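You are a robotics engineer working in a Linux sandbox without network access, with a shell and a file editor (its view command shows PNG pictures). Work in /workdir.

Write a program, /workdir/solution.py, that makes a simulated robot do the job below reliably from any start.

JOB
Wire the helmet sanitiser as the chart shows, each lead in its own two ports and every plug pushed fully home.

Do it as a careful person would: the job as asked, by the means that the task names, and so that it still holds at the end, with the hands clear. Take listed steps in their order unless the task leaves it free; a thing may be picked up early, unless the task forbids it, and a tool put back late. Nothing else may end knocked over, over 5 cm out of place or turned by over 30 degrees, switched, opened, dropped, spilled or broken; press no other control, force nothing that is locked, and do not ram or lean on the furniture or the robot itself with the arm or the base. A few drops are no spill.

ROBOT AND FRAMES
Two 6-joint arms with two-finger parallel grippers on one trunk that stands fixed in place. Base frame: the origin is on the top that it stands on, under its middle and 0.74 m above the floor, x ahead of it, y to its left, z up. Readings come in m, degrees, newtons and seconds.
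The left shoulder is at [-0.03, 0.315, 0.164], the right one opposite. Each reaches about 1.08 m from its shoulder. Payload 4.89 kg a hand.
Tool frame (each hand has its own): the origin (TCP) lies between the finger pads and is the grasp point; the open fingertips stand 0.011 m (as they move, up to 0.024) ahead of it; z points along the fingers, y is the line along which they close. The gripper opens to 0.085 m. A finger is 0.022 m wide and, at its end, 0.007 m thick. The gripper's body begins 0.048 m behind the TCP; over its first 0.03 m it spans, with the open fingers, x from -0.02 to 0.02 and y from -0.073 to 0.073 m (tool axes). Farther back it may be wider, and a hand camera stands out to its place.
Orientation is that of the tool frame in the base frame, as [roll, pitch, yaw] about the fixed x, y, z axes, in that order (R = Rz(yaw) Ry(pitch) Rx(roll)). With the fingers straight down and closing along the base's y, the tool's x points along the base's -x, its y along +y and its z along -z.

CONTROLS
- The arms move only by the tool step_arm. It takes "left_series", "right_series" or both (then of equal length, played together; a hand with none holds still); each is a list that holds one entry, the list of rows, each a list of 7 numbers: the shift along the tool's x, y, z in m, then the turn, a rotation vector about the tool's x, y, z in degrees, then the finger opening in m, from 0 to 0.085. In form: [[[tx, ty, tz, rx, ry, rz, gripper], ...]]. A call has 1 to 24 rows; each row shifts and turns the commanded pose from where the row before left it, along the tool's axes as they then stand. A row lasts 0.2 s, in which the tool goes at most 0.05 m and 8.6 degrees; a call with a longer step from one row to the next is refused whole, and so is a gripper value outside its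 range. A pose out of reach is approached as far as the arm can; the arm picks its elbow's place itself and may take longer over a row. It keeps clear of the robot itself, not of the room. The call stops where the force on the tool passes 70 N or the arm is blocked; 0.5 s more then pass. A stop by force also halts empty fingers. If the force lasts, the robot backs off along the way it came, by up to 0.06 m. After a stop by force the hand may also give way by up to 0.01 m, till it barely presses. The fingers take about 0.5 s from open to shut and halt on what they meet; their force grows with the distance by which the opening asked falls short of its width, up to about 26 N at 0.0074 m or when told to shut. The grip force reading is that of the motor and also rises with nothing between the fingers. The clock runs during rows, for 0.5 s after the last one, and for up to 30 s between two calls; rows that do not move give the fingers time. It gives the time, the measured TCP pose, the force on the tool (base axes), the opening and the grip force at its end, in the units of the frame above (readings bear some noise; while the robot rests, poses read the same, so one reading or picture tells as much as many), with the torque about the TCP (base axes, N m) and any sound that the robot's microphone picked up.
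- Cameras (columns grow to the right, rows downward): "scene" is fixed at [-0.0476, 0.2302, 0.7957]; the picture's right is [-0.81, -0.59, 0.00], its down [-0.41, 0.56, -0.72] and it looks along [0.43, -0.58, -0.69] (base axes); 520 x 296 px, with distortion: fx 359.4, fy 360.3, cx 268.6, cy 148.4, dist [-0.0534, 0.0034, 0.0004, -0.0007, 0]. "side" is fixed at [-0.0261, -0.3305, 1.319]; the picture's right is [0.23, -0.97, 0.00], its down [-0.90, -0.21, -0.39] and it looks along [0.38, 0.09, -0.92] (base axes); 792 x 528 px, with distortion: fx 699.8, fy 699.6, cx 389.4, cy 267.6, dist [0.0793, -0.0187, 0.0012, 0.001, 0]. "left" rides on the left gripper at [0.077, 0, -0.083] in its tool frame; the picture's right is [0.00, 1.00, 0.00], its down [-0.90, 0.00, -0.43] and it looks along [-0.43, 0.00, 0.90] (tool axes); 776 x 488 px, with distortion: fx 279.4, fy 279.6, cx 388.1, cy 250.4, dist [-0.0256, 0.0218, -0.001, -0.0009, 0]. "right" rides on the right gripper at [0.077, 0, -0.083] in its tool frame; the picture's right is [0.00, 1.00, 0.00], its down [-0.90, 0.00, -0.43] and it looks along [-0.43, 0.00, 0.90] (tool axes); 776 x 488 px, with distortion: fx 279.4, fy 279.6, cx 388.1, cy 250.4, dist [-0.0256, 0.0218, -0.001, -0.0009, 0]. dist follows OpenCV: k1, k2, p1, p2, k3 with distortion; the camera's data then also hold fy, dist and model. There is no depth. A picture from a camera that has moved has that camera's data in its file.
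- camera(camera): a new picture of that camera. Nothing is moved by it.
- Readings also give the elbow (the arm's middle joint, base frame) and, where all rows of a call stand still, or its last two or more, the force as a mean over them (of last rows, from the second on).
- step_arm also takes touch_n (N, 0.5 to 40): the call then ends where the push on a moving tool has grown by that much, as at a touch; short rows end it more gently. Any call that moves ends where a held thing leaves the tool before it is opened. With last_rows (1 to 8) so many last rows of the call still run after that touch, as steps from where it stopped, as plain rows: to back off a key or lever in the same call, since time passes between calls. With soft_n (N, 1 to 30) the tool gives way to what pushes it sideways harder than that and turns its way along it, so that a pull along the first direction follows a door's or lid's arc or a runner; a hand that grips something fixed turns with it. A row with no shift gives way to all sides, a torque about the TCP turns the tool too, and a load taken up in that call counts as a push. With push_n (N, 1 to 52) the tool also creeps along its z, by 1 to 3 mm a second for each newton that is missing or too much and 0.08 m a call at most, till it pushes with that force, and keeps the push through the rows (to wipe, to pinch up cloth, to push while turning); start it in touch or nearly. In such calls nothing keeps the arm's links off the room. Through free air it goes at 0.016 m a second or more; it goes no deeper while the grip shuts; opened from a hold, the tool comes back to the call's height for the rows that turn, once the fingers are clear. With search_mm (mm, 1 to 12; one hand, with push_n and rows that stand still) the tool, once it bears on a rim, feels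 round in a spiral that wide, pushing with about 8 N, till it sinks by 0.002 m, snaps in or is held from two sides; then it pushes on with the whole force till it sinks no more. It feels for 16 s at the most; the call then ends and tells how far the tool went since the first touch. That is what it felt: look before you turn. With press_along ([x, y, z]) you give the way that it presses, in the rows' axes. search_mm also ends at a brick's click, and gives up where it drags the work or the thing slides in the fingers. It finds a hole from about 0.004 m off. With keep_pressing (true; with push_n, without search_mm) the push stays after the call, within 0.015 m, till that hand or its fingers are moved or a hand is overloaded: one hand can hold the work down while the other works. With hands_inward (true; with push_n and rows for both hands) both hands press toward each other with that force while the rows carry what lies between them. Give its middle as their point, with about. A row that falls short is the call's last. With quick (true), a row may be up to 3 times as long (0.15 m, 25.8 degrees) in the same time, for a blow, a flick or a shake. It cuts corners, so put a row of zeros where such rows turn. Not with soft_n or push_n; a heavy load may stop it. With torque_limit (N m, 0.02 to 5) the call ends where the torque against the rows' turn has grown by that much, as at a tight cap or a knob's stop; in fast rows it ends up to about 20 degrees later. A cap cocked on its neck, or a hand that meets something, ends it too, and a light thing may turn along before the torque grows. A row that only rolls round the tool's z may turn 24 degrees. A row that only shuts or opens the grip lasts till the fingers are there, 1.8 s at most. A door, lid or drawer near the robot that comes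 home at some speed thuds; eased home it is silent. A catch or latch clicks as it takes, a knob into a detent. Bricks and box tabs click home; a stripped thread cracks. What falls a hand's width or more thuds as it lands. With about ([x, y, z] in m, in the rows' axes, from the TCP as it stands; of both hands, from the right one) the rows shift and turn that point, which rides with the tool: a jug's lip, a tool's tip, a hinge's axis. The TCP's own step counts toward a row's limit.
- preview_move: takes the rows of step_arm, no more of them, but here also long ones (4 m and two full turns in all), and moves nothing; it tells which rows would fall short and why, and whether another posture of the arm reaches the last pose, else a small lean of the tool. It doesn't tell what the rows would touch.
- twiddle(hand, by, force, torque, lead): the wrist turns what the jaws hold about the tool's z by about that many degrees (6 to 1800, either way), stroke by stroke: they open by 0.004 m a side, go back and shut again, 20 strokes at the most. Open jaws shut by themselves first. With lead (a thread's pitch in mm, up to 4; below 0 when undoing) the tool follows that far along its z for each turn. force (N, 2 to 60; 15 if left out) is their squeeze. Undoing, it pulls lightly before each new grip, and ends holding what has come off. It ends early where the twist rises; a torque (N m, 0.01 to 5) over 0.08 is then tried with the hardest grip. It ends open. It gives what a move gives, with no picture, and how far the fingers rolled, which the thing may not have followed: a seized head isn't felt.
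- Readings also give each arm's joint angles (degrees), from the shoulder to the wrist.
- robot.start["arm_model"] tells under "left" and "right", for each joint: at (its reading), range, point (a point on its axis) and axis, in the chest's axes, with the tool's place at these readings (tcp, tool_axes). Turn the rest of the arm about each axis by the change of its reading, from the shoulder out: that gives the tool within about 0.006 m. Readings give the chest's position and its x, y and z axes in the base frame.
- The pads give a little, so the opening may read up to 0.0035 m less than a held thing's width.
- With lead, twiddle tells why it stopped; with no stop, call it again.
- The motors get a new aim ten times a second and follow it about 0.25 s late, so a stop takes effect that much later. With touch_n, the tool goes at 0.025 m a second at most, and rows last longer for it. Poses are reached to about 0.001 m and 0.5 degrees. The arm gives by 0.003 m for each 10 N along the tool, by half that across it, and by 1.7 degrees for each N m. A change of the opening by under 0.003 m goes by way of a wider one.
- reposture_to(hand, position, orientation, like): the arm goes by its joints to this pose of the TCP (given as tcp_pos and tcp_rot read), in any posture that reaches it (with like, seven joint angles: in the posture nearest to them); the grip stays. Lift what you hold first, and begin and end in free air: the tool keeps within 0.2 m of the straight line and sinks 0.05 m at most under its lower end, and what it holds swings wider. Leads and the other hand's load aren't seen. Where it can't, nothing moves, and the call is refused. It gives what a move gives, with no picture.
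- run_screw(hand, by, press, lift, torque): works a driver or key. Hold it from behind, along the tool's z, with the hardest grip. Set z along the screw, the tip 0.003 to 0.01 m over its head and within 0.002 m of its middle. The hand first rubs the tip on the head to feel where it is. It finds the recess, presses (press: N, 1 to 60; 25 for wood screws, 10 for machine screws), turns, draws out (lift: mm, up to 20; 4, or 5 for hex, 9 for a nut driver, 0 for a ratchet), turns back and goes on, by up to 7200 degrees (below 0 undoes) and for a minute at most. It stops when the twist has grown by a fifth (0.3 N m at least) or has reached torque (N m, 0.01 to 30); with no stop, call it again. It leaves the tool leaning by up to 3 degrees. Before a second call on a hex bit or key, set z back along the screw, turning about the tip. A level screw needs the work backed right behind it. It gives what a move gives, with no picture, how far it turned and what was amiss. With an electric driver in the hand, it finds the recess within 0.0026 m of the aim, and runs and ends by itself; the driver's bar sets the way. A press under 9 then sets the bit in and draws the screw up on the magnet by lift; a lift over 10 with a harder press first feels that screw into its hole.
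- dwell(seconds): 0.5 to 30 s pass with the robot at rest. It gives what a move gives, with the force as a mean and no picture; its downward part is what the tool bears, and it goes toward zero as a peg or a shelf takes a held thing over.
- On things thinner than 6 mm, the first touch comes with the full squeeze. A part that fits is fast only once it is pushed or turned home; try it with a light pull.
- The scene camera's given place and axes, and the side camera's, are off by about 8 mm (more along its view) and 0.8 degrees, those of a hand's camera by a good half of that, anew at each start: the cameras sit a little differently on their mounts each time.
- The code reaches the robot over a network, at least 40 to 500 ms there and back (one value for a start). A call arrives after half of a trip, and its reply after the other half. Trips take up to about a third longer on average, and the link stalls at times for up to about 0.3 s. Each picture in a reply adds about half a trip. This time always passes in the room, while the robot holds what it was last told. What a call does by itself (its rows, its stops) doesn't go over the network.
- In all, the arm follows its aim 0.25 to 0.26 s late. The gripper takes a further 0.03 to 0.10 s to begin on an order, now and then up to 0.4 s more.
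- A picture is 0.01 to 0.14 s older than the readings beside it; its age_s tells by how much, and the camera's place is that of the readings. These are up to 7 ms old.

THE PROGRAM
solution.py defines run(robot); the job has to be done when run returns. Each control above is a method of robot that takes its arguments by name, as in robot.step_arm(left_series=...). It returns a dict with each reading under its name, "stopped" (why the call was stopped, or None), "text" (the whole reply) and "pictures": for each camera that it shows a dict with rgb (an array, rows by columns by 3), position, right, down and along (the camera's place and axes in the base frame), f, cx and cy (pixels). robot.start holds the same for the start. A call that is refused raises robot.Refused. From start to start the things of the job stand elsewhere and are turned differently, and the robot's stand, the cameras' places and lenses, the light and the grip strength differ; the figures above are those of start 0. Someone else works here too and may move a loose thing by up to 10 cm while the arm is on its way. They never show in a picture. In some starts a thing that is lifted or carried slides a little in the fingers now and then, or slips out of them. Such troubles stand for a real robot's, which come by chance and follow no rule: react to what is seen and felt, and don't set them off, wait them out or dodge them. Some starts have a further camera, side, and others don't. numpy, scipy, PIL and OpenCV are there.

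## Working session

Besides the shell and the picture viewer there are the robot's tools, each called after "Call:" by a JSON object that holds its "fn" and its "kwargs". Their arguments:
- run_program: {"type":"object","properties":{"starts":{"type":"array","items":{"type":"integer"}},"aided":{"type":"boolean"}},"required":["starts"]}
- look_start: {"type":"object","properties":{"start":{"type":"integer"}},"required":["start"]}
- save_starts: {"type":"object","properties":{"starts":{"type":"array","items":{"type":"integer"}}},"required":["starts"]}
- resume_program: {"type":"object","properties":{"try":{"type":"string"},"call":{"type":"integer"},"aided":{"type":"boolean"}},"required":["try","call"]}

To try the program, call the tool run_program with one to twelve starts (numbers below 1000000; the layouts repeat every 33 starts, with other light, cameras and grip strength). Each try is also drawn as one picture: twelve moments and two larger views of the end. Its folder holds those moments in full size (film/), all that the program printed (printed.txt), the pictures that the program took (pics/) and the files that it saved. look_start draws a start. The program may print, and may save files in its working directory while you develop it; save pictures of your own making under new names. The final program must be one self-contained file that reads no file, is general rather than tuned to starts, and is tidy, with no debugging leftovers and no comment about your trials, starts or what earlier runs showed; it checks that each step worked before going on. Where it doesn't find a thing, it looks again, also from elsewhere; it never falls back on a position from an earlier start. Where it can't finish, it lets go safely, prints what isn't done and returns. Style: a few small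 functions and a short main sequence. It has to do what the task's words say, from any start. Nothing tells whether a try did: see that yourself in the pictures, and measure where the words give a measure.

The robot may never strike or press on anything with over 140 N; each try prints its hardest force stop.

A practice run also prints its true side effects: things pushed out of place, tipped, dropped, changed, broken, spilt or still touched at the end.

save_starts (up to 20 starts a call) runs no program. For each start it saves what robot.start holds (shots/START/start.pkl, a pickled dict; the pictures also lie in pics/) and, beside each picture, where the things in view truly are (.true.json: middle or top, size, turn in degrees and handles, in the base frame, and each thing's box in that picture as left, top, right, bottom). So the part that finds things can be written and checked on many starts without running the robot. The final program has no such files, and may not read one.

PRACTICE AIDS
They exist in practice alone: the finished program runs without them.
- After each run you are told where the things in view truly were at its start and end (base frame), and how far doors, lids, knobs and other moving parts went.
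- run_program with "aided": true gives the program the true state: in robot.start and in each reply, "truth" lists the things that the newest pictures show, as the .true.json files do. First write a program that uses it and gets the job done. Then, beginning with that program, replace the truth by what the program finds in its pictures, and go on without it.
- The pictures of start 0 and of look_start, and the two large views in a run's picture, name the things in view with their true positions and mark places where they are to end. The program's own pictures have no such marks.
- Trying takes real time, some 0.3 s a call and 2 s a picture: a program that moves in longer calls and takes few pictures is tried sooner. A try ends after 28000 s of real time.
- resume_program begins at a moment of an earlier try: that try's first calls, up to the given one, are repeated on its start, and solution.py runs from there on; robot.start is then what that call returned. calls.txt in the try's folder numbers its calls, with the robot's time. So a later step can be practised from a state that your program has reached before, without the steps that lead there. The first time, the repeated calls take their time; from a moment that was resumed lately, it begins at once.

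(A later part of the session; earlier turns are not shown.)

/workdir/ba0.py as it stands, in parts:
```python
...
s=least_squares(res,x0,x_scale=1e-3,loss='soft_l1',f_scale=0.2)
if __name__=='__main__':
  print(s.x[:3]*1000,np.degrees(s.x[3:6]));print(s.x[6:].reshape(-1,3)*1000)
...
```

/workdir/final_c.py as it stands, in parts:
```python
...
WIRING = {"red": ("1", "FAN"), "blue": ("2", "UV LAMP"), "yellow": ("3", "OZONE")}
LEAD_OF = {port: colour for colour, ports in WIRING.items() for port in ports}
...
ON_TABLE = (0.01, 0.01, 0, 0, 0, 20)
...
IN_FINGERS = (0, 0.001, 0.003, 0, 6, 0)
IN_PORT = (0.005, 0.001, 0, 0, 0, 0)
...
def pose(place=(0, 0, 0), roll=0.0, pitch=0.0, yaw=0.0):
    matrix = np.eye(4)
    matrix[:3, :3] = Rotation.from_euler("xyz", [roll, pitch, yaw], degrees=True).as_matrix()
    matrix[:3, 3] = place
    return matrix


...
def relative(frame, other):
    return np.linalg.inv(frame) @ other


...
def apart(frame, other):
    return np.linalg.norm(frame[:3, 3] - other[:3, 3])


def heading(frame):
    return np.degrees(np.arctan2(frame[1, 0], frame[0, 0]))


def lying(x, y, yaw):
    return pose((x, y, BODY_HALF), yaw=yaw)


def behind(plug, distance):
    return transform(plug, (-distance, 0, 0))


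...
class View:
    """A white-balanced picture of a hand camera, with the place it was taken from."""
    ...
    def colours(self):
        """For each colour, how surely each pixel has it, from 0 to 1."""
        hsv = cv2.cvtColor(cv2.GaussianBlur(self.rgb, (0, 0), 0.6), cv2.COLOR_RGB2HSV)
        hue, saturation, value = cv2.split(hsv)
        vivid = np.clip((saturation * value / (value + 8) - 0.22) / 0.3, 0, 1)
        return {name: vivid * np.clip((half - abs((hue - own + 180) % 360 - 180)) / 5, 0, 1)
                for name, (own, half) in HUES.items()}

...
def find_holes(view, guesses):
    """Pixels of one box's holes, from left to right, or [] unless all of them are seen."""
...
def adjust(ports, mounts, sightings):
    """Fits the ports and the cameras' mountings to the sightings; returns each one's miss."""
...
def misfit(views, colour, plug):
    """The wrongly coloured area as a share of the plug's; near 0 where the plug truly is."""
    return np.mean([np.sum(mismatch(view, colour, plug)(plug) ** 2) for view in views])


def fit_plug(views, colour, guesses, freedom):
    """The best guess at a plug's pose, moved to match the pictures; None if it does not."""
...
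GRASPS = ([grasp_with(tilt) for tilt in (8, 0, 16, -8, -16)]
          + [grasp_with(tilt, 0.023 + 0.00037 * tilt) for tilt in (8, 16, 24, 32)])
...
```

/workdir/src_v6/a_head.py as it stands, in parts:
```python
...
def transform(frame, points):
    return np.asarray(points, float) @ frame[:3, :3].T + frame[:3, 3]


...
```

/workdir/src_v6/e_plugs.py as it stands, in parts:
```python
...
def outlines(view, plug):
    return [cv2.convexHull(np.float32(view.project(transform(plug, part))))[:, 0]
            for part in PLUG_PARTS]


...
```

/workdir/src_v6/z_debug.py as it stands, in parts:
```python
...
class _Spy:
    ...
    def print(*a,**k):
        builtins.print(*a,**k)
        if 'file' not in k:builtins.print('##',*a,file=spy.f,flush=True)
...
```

View /workdir/chk_658777.png

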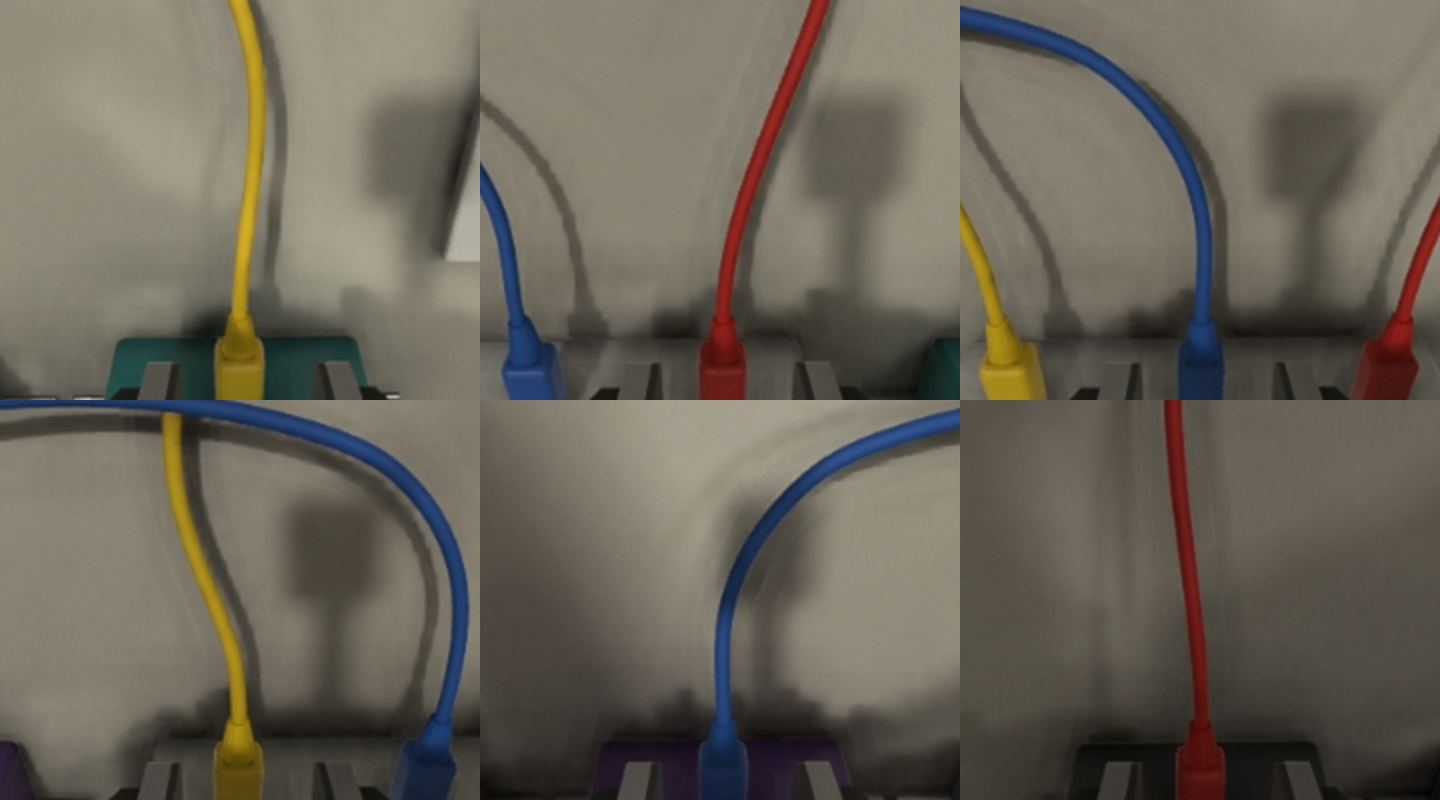

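```bash
cd /workdir && python3 - <<'E'
import glob
from PIL import Image
fs=sorted(glob.glob('runs/041_start658777/pics/*.png'))[-6:]
W=Image.new('RGB',(6*240,360))
for i,f in enumerate(fs):
    W.paste(Image.open(f).crop((348,240,428,360)).resize((240,360),Image.LANCZOS),(i*240,0))
W.save('chk2_658777.png')
W=Image.new('RGB',(3*480,2*440))
for i,n in enumerate((194,197,202,217,220,225)):
    W.paste(Image.open('runs/040_start178281/pics/%03d_right.png'%n).crop((268,170,508,390)).resize((480,440),Image.LANCZOS),(i%3*480,i//3*440))
W.save('chk_178281.png')
E
```

```text
(no output)
```

View /workdir/chk2_658777.png

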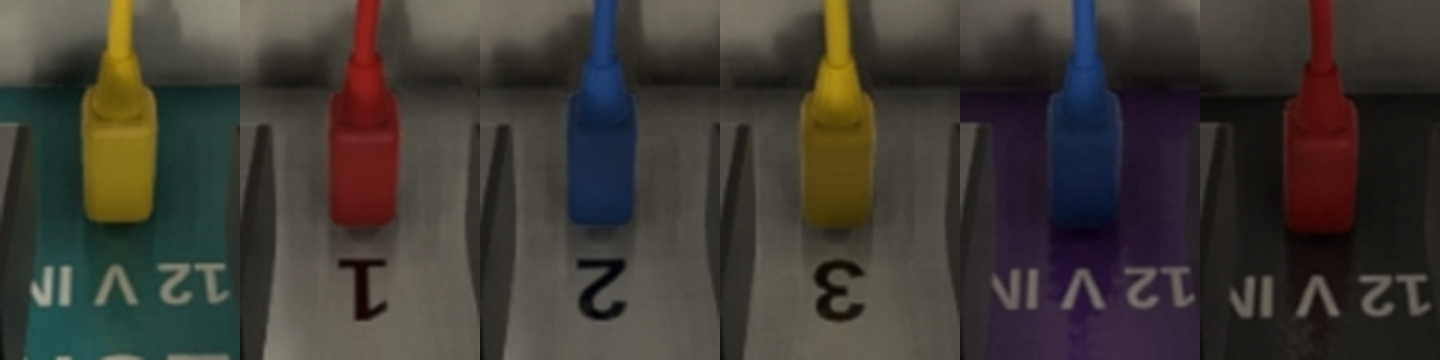

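View /workdir/chk_178281.png

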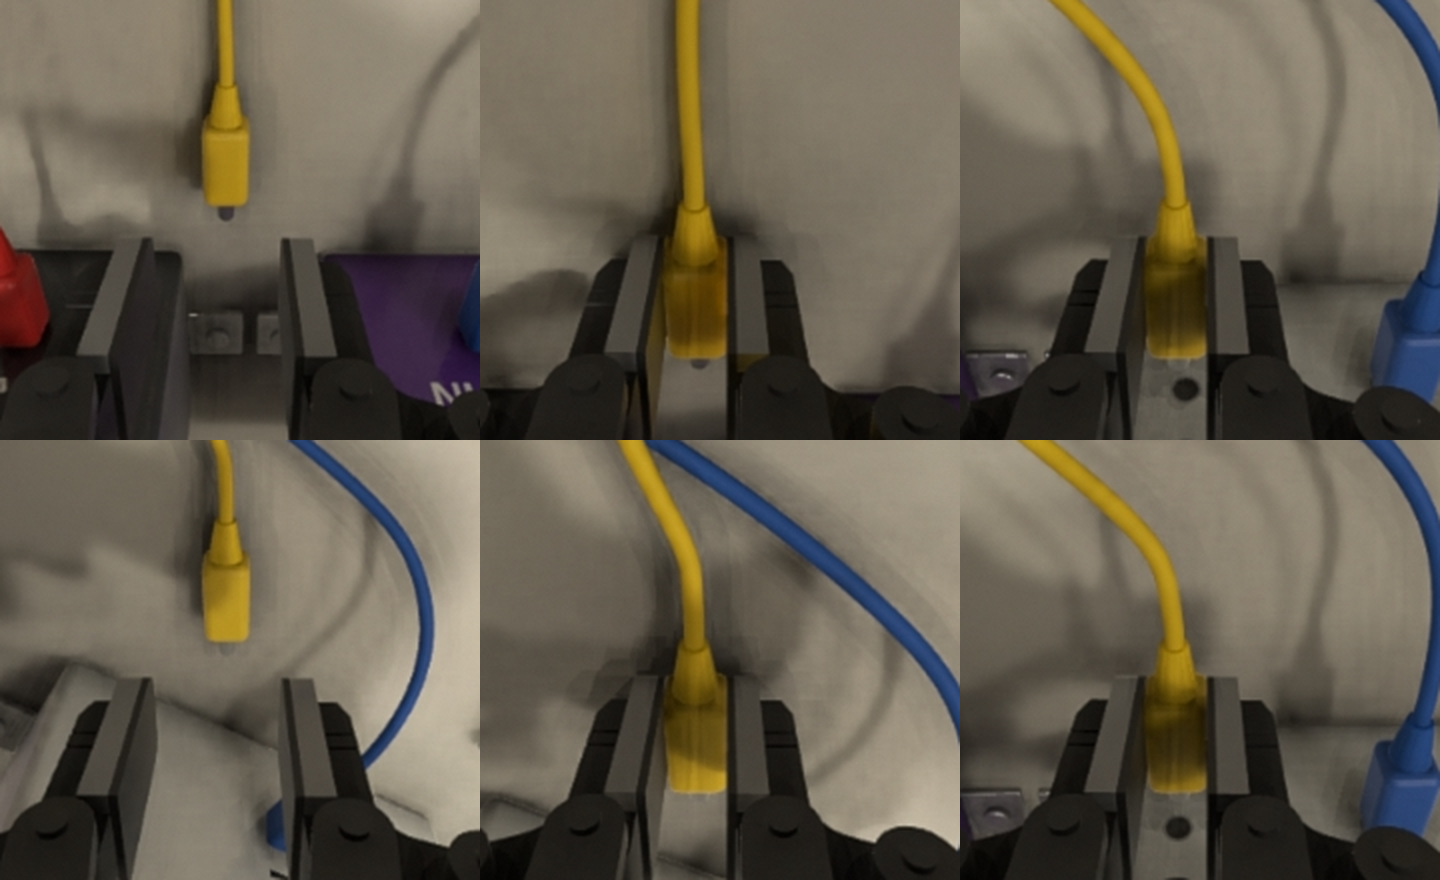

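```bash
cd /workdir && cat > t23.py <<'E'
import json,glob,numpy as np,cv2
from PIL import Image
from final_c import *
np.set_printoptions(precision=2,suppress=True)
D='runs/040_start178281/pics/'
def load(n,mount):
    d=json.load(open(D+'%03d_right.json'%n));d['rgb']=np.array(Image.open(D+'%03d_right.png'%n).convert('RGB'))
    ax=np.column_stack([d['right'],d['down'],d['along']])
    return View(d,pose(d['position'],*Rotation.from_matrix(ax).as_euler('xyz',degrees=True)),mount)
m=np.zeros(6)
ports={k:np.array([0.44,y,0.04]) for k,y in zip(['OZONE','1','2','3','UV LAMP','FAN'],(-.015,-.14,-.195,-.25,-.375,-.515))}
S=[]
for n,names in [(10,'123'),(13,'123'),(17,'123'),(20,'123'),(24,['OZONE']),(27,['UV LAMP']),(31,['FAN']),(34,['FAN'])]:
    v=load(n,m);S+=[(a,v,h) for a,h in zip(names,find_holes(v,[ports[a] for a in names]))]
print(len(S),adjust(ports,[m],S).max(),m*[1e3,1e3,1e3,1,1,1])
cam=np.eye(4);cam[:3,3]=(0.077,0,-0.083);a=np.arcsin(.43);cam[:3,:3]=np.column_stack([(0,1,0),(-np.cos(a),0,-np.sin(a)),(-np.sin(a),0,np.cos(a))])
def fp(T):return np.r_[T[:3,3]*1000,Rotation.from_matrix(T[:3,:3]).as_euler('xyz',degrees=True)]
tiles=[]
for a,b,c in[(147,152,'red'),(197,202,'yellow'),(220,225,'yellow'),(247,251,'yellow'),(274,278,'red')]:
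    va,vb=load(a,m),load(b,m)
    g=va.given@np.linalg.inv(cam)@np.linalg.inv(GRASPS[0]);g=lying(*g[:2,3],heading(g))
    p=fit_plug([va],c,[g],ON_TABLE);held=vb.given@relative(va.given,p)
    q=fit_plug([vb],c,[held],IN_FINGERS)
    print(a,b,c,fp(relative(held,q)),'apart %.1f'%(apart(held,q)*1e3),'misfit a %.3f held %.3f fit %.3f'%(misfit([va],c,p),misfit([vb],c,held),misfit([vb],c,q)),'middle moved %.1f'%(1e3*np.linalg.norm(behind(q,.02)-behind(held,.02))))
E
python3 t23.py
```

```text
16 0.21955112593211057 [ 5.55 -1.27  2.34  0.19 -0.08 -0.38]
147 152 red [ 0.   -0.13  1.24  0.   -3.56  0.  ] apart 1.2 misfit a 0.050 held 0.029 fit 0.014 middle moved 0.1
197 202 yellow [  0.    -0.5    4.72  -0.   -31.93   0.  ] apart 4.7 misfit a 0.143 held 0.072 fit 0.030 middle moved 6.6
220 225 yellow [-0.   -0.23  1.   -0.   -4.11  0.  ] apart 1.0 misfit a 0.041 held 0.033 fit 0.021 middle moved 0.5
247 251 yellow [ 0.   -0.04  1.2  -0.   -5.98 -0.  ] apart 1.2 misfit a 0.035 held 0.034 fit 0.026 middle moved 0.9
274 278 red [-0.   -0.06  0.61 -0.   -3.28  0.  ] apart 0.6 misfit a 0.022 held 0.025 fit 0.022 middle moved 0.5
```

```bash
cd /workdir && cat > t24.py <<'E'
import json,glob,numpy as np,cv2,sys,pickle
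from PIL import Image
import final_c as F
from final_c import *
from multiprocessing import Pool
def load(f):
    d=json.load(open(f));d['rgb']=np.array(Image.open(f[:-5]+'.png').convert('RGB'))
    ax=np.column_stack([d['right'],d['down'],d['along']])
    return View(d,pose(d['position'],*Rotation.from_matrix(ax).as_euler('xyz',degrees=True)),np.zeros(6))
def one(f):
    d=json.load(open(f))
    if '/000_' in f or not 0.085<d['position'][2]<0.136:return None
    v=load(f)
    h,s,val=cv2.split(cv2.cvtColor(cv2.GaussianBlur(v.rgb,(0,0),.6),cv2.COLOR_RGB2HSV))
    viv=(s*val/(val+8)>0.6);w=np.zeros_like(viv);w[270:365,360:416]=1;viv&=w
    hh=h[viv]
    if len(hh)<600:return None
    hh=(hh+60)%360-60
    return f,np.percentile(hh,[2,10,50,90,98]),np.mean((hh>17.5)&(hh<35.5))
if __name__=='__main__':
    fs=sorted(f for p in('runs/03[1-489]_*','runs/04[01]_*') for f in glob.glob(p+'/pics/*.json'))
    R=[r for r in Pool(4).map(one,fs,20) if r]
    pickle.dump(R,open('t24.pkl','wb'))
    Y=[r for r in R if 25<r[1][2]<100];Rr=[r for r in R if r[1][2]<25]
    print(len(R),len(Y),len(Rr))
    for r in sorted(Y,key=lambda r:-r[2])[:8]:print('Y',r[0][5:],r[1].round(),round(r[2],3))
    for r in sorted(Rr,key=lambda r:-r[1][3])[:5]:print('R',r[0][5:],r[1].round(),round(r[2],3))
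    T=[]
    for r in sorted(Y,key=lambda r:-r[2])[:3]:
        v=load(r[0]);T+=[np.clip(v.rgb[250:370,348:428],0,255),np.repeat(v.colours['yellow'][250:370,348:428,None],3,2)*255]
    Image.fromarray(np.uint8(np.hstack(T))).resize((1440,360),Image.LANCZOS).save('chk_mask.png')
E
python3 t24.py
```

```text
586 204 198
Y 039_start219886/pics/225_left.json [33. 39. 48. 49. 54.] 0.052
Y 033_start660012/pics/244_left.json [33. 40. 48. 50. 54.] 0.039
Y 038_start187465/pics/226_left.json [42. 45. 48. 50. 51.] 0.001
Y 031_start396003/pics/295_right.json [46. 47. 51. 62. 64.] 0.0
Y 031_start396003/pics/297_right.json [46. 47. 50. 68. 76.] 0.0
Y 032_start429015/pics/299_right.json [46. 47. 51. 61. 68.] 0.0
Y 032_start429015/pics/301_right.json [ 46.  47.  51.  73. 174.] 0.0
Y 033_start561017/pics/140_left.json [44. 45. 48. 50. 50.] 0.0
R 041_start962568/pics/224_left.json [ 0.  1.  2.  6. 12.] 0.0
R 033_start759024/pics/224_left.json [-1. -0.  1.  4. 13.] 0.0
R 038_start928114/pics/245_left.json [-0.  0.  1.  4.  9.] 0.0
R 040_start821918/pics/142_left.json [-0.  1.  2.  4.  5.] 0.0
R 034_start825009/pics/085_left.json [-0.  1.  2.  4.  5.] 0.0
```

View /workdir/chk_mask.png

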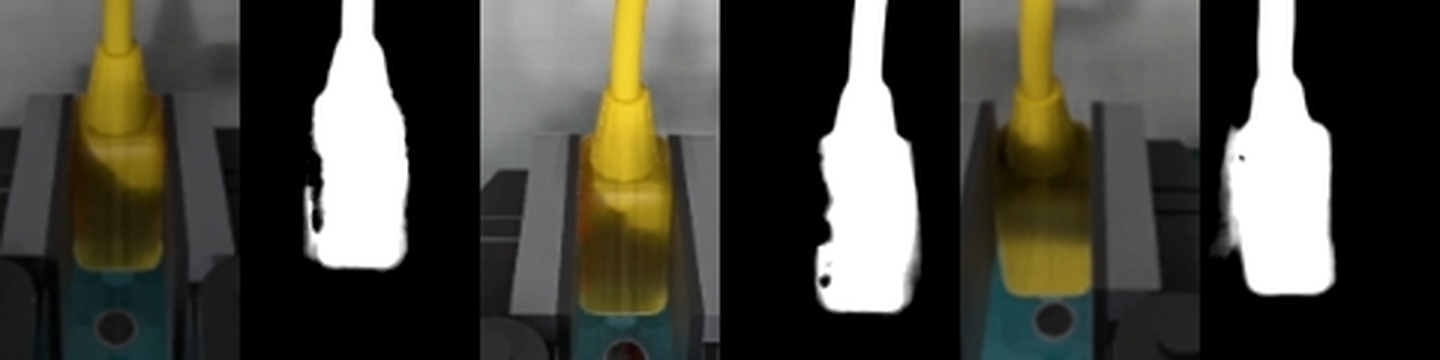

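```bash
cd /workdir && cat >> t23.py <<'E'
T=[]
va,vb=load(197,m),load(202,m)
g=va.given@np.linalg.inv(cam)@np.linalg.inv(GRASPS[0]);g=lying(*g[:2,3],heading(g))
p=fit_plug([va],'yellow',[g],ON_TABLE);held=vb.given@relative(va.given,p);q=fit_plug([vb],'yellow',[held],IN_FINGERS)
v0=load(194,m);p0=fit_plug([v0],'yellow',[p],ON_TABLE)
print('from above',fp(p0),'gripped',fp(p))
for n,c in((147,'red'),(197,'yellow'),(220,'yellow'),(247,'yellow'),(274,'red')):
    v=load(n,m);t=v.given@np.linalg.inv(cam);g=t@np.linalg.inv(GRASPS[0]);g=lying(*g[:2,3],heading(g))
    print(n,fp(relative(g,fit_plug([v],c,[g],ON_TABLE))),'tcp z',t[2,3])
for v,ps in((va,[p]),(vb,[held,q])):
  for im in(np.clip(v.rgb*1.5,0,255),np.repeat(v.colours['yellow'][...,None],3,2)*200):
    im=cv2.resize(np.uint8(im[250:380,343:433]),None,fx=4,fy=4,interpolation=cv2.INTER_CUBIC)
    for pl,col in zip(ps,((0,255,0),(255,0,255))):
        cv2.polylines(im,[np.int32((h-(343,250)+.5)*4) for h in outlines(v,pl)],True,col,1)
    T.append(im)
Image.fromarray(np.hstack(T)).save('chk_mask2.png')
E
python3 t23.py | tail -6
```

```text
from above [ 413.3  -454.41    7.      0.      0.      0.8 ] gripped [ 413.46 -454.46    7.      0.      0.      2.47]
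147 [-2.13 -0.21  0.    0.    0.   -0.42] tcp z 0.026112137639349567
197 [-0.21  0.68  0.    0.    0.    2.09] tcp z 0.027504432500352602
220 [0.09 0.3  0.   0.   0.   0.59] tcp z 0.028877755376770106
247 [-0.91 -0.03  0.    0.    0.    0.19] tcp z 0.02794477764878088
274 [-0.99  0.14  0.    0.    0.    0.3 ] tcp z 0.0265857652897801
```

View /workdir/chk_mask2.png

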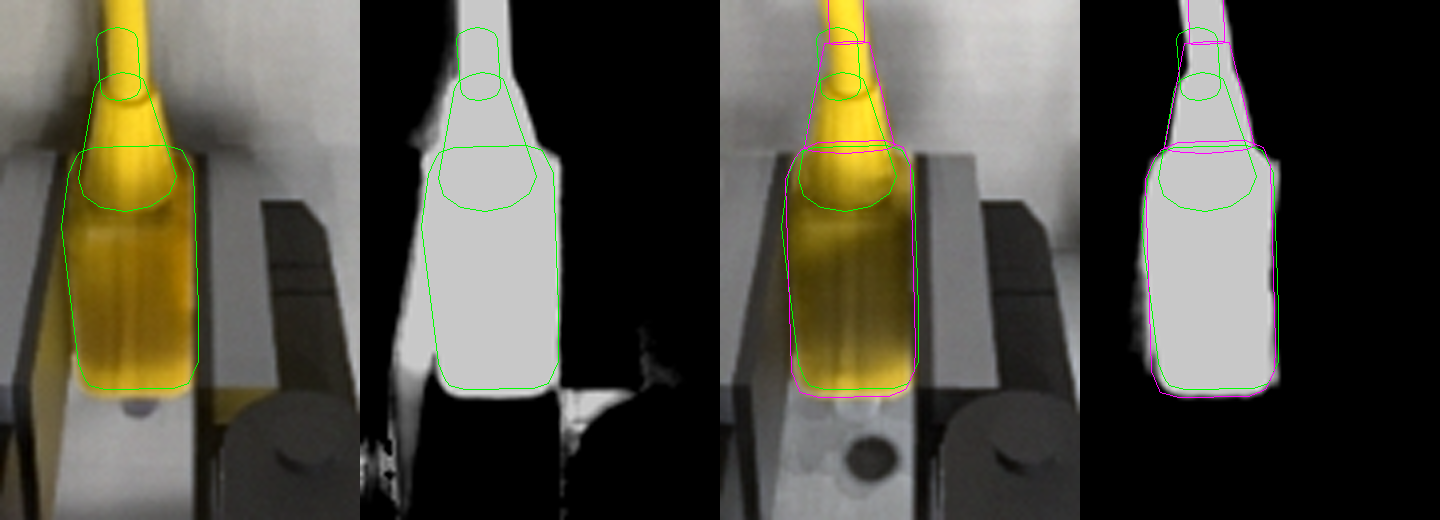

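```bash
cd /workdir && cat > t25.py <<'E'
from t24 import *
cam=np.eye(4);cam[:3,3]=(0.077,0,-0.083);a=np.arcsin(.43);cam[:3,:3]=np.column_stack([(0,1,0),(-np.cos(a),0,-np.sin(a)),(-np.sin(a),0,np.cos(a))])
F.GOOD_FIT=9
def two(f):
    d=json.load(open(f))
    if '/000_' in f or not d['position'][2]<0.112:return None
    v=load(f);c=max(WIRING,key=lambda c:v.colours[c][270:365,365:411].sum())
    g=v.given@np.linalg.inv(cam)@np.linalg.inv(GRASPS[0]);g=lying(*g[:2,3],heading(g))
    gs=[g@pose((x,y,0)) for x in(-.008,0,.008) for y in(-.005,0,.005)]
    p=fit_plug([v],c,gs,(.01,.01,.005,0,0,20));p=fit_plug([v],c,[p],(.01,.01,.005,0,0,20))
    return misfit([v],c,p),c,f[5:]
if __name__=='__main__':
    fs=sorted(f for p in('runs/03[1-489]_*','runs/04[01]_*') for f in glob.glob(p+'/pics/*.json'))
    R=sorted(r for r in Pool(4).map(two,fs,20) if r)
    print(len(R),np.percentile([r[0] for r in R],[50,90,99]).round(3))
    for r in R[-5:]:print('%.3f %s %s'%r)
E
OMP_NUM_THREADS=1 python3 t25.py; cmp solution.py final_c.py && cmp solution.py runs/041_start298710/solution.py && echo "solution.py is the tested version"; grep -n -i -E 'truth|open\(|pickle|imwrite|debug' solution.py
```

```text
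310 [0.015 0.031 0.066]
0.053 yellow 039_start290951/pics/141_left.json
0.067 yellow 040_start577467/pics/192_right.json
0.069 yellow 039_start478776/pics/218_left.json
0.070 yellow 040_start178281/pics/197_right.json
0.081 yellow 041_start438063/pics/165_left.json
solution.py is the tested version
```

```bash
cd /workdir && cat > t26.py <<'E'
from t25 import *
import os
def calib(D):
    fs=[f for f in sorted(glob.glob(D+'/pics/*.json')) if '/000_' not in f]
    P=[np.array(json.load(open(f))['position']) for f in fs]
    x=0.34+0.05*round((P[-6][0]+.144-.34)/.05);y=0.135+0.05*round((P[-6][1]-.135)/.05)
    ports={k:np.array([x,y+d,0.04]) for k,d in zip(['OZONE','1','2','3','UV LAMP','FAN'],(0,-.125,-.18,-.235,-.36,-.5))}
    M={'left':np.zeros(6),'right':np.zeros(6)};S=[]
    first=next(i for i,p in enumerate(P) if p[2]<0.112)
    for f,p in list(zip(fs,P))[:first-3]:
        if p[2]>.25:continue
        v=load(f);v.mount=M[f.split('_')[-1][:-5]]
        t=transform(v.given@np.linalg.inv(cam),(0,0,.085))
        n=min(['OZONE','2','UV LAMP','FAN'],key=lambda n:abs(ports[n][1]-t[1]));names='123' if n=='2' else [n]
        S+=[(a,v,h) for a,h in zip(names,find_holes(v,[ports[a] for a in names]))]
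    e=adjust(ports,list(M.values()),S).max()
    out=[]
    for i,(f,p) in enumerate(zip(fs,P)):
        if p[2]<0.112:
            v=load(f);v.mount=m=M[f.split('_')[-1][:-5]];c=max(WIRING,key=lambda c:v.colours[c][270:365,365:411].sum())
            g=v.given@np.linalg.inv(cam)@np.linalg.inv(GRASPS[0]);g=lying(*g[:2,3],heading(g))
            q=fit_plug([v],c,[g],ON_TABLE)
            r=dict(f=f,prev=fs[i-1],c=c,m=m,g=g,fit=q,err=misfit([v],c,q),cal=e,next=None,ap=0)
            if P[i+1][2]<.142:
                w=load(fs[i+1]);w.mount=m;held=w.given@relative(v.given,q);h=fit_plug([w],c,[held],IN_FINGERS)
                r.update(next=fs[i+1],ap=apart(h,held),err2=misfit([w],c,h))
            out.append(r)
    return out
if __name__=='__main__':
    Ds=sorted(d for p in('runs/03[1-489]_*','runs/04[01]_*') for d in glob.glob(p) if len(glob.glob(d+'/pics/*.json'))>40)
    R=sum(Pool(4).map(calib,Ds,1),[]);pickle.dump(R,open('t26.pkl','wb'))
    print(len(Ds),len(R),np.percentile([r['err'] for r in R],[50,90,99]).round(3),np.percentile([r['ap']*1e3 for r in R],[50,90,99]).round(1))
    for key in('err','ap'):
        for r in sorted(R,key=lambda r:-r[key])[:7]:print(key,r['f'][5:],r['c'],'%.3f apart %.1f cal %.2f'%(r['err'],r['ap']*1e3,r['cal']),'yaw %.1f'%heading(relative(r['g'],r['fit'])))
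    print(max(r.get('err2',0) for r in R))
E
OMP_NUM_THREADS=1 python3 t26.py
```

```text
46 310 [0.022 0.057 0.317] [0.3 0.9 4.2]
err 039_start513527/pics/266_left.json red 0.343 apart 4.4 cal 70.90 yaw -9.0
err 039_start513527/pics/080_left.json blue 0.324 apart 4.1 cal 70.90 yaw -8.5
err 039_start513527/pics/188_left.json yellow 0.323 apart 3.7 cal 70.90 yaw -10.6
err 039_start513527/pics/110_left.json blue 0.319 apart 4.1 cal 70.90 yaw -10.5
err 039_start513527/pics/160_left.json red 0.296 apart 4.2 cal 70.90 yaw -11.0
err 039_start513527/pics/239_left.json yellow 0.278 apart 4.4 cal 70.90 yaw -8.9
err 039_start513527/pics/139_left.json red 0.254 apart 0.0 cal 70.90 yaw -7.5
ap 040_start178281/pics/197_right.json yellow 0.134 apart 4.7 cal 0.57 yaw 2.0
ap 039_start513527/pics/239_left.json yellow 0.278 apart 4.4 cal 70.90 yaw -8.9
ap 039_start513527/pics/266_left.json red 0.343 apart 4.4 cal 70.90 yaw -9.0
ap 039_start513527/pics/160_left.json red 0.296 apart 4.2 cal 70.90 yaw -11.0
ap 039_start513527/pics/110_left.json blue 0.319 apart 4.1 cal 70.90 yaw -10.5
ap 039_start513527/pics/080_left.json blue 0.324 apart 4.1 cal 70.90 yaw -8.5
ap 039_start513527/pics/188_left.json yellow 0.323 apart 3.7 cal 70.90 yaw -10.6
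0.14271149279223044
```

```bash
cd /workdir && python3 - <<'E'
import pickle,numpy as np
from final_c import heading,relative
R=[r for r in pickle.load(open('t26.pkl','rb')) if r['cal']<2]
print(len(R),np.percentile([r['err'] for r in R],[50,90,99]).round(3))
for key in('err','ap','err2'):
    for r in sorted(R,key=lambda r:-r.get(key,0))[:6]:print(key,r['f'][5:],r['c'],'%.3f %.3f apart %.1f'%(r['err'],r.get('err2',0),r['ap']*1e3),'yaw %.1f'%heading(relative(r['g'],r['fit'])))
E
```

```text
303 [0.022 0.053 0.09 ]
err 040_start178281/pics/197_right.json yellow 0.134 0.030 apart 4.7 yaw 2.0
err 041_start438063/pics/165_left.json yellow 0.120 0.040 apart 1.1 yaw -0.3
err 040_start577467/pics/192_right.json yellow 0.108 0.018 apart 1.0 yaw 0.8
err 033_start594019/pics/167_left.json yellow 0.090 0.000 apart 0.0 yaw -0.4
err 041_start524915/pics/191_left.json yellow 0.088 0.024 apart 0.7 yaw -1.1
err 034_start957029/pics/217_left.json yellow 0.086 0.031 apart 0.9 yaw -0.4
ap 040_start178281/pics/197_right.json yellow 0.134 0.030 apart 4.7 yaw 2.0
ap 040_start577467/pics/144_right.json red 0.045 0.016 apart 1.5 yaw 0.7
ap 040_start821918/pics/079_left.json blue 0.021 0.030 apart 1.3 yaw 0.7
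ap 041_start438063/pics/193_left.json yellow 0.023 0.029 apart 1.3 yaw -0.3
ap 039_start928072/pics/169_right.json red 0.062 0.030 apart 1.2 yaw 0.4
ap 041_start524915/pics/245_left.json yellow 0.022 0.022 apart 1.2 yaw 0.1
err2 039_start219886/pics/221_left.json yellow 0.026 0.056 apart 0.7 yaw -0.1
err2 033_start660012/pics/239_left.json yellow 0.018 0.051 apart 0.8 yaw 0.3
err2 039_start715120/pics/123_left.json blue 0.016 0.047 apart 0.6 yaw -1.0
err2 039_start928072/pics/196_right.json red 0.023 0.042 apart 0.3 yaw 0.8
err2 041_start438063/pics/165_left.json yellow 0.120 0.040 apart 1.1 yaw -0.3
err2 039_start928072/pics/251_right.json yellow 0.029 0.035 apart 1.1 yaw 0.9
```

```bash
cd /workdir && cat > t27.py <<'E'
from t25 import *
R=pickle.load(open('t26.pkl','rb'))
W=Image.new('RGB',(6*240,720))
for j,(D,x,y) in enumerate((('runs/038_start421223',.39,.135),('runs/038_start501266',.44,.085))):
    fs=sorted(glob.glob(D+'/pics/*.json'))[-6:];side=fs[0].split('_')[-1]
    m=next(r['m'] for r in R if D in r['f'] and r['f'].endswith(side));o=[]
    for i,(f,n,d) in enumerate(zip(fs,['OZONE','1','2','3','UV LAMP','FAN'],(0,-.125,-.18,-.235,-.36,-.5))):
        v=load(f);v.mount=m;p=fit_plug([v],LEAD_OF[n],[pose((x,y+d,.04))],IN_PORT);o.append('%s %.2f'%(n,(x-p[0,3])*1e3))
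        W.paste(Image.open(f[:-5]+'.png').crop((343,240,433,375)).resize((240,360),Image.LANCZOS),(i*240,j*360))
    print(D,'gap mm:',*o)
W.save('chk_short.png')
E
python3 t27.py; cmp solution.py final_c.py && echo final in place
```

```text
runs/038_start421223 gap mm: OZONE 0.23 1 0.53 2 -0.22 3 -0.11 UV LAMP -0.30 FAN -1.51
runs/038_start501266 gap mm: OZONE -0.90 1 -0.60 2 -0.44 3 -0.08 UV LAMP 0.22 FAN -1.41
final in place
```

View /workdir/chk_short.png

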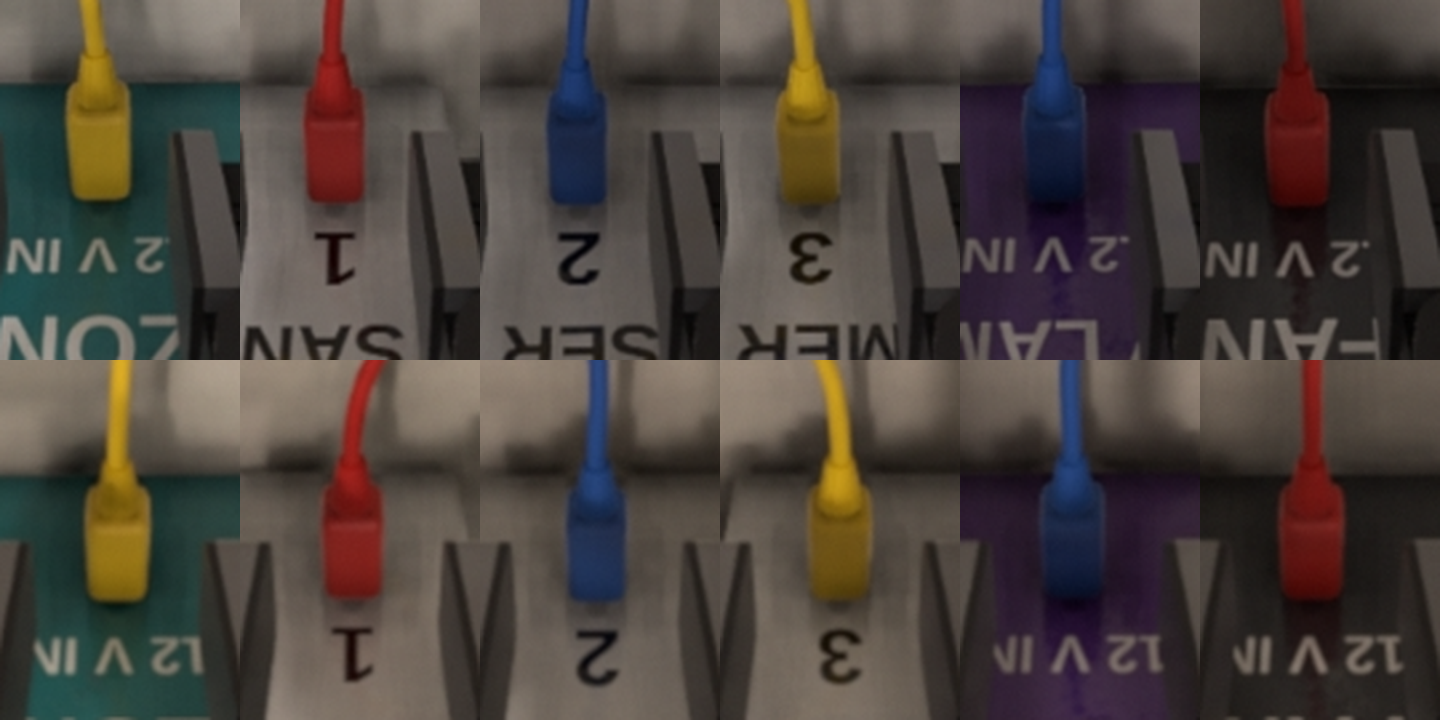

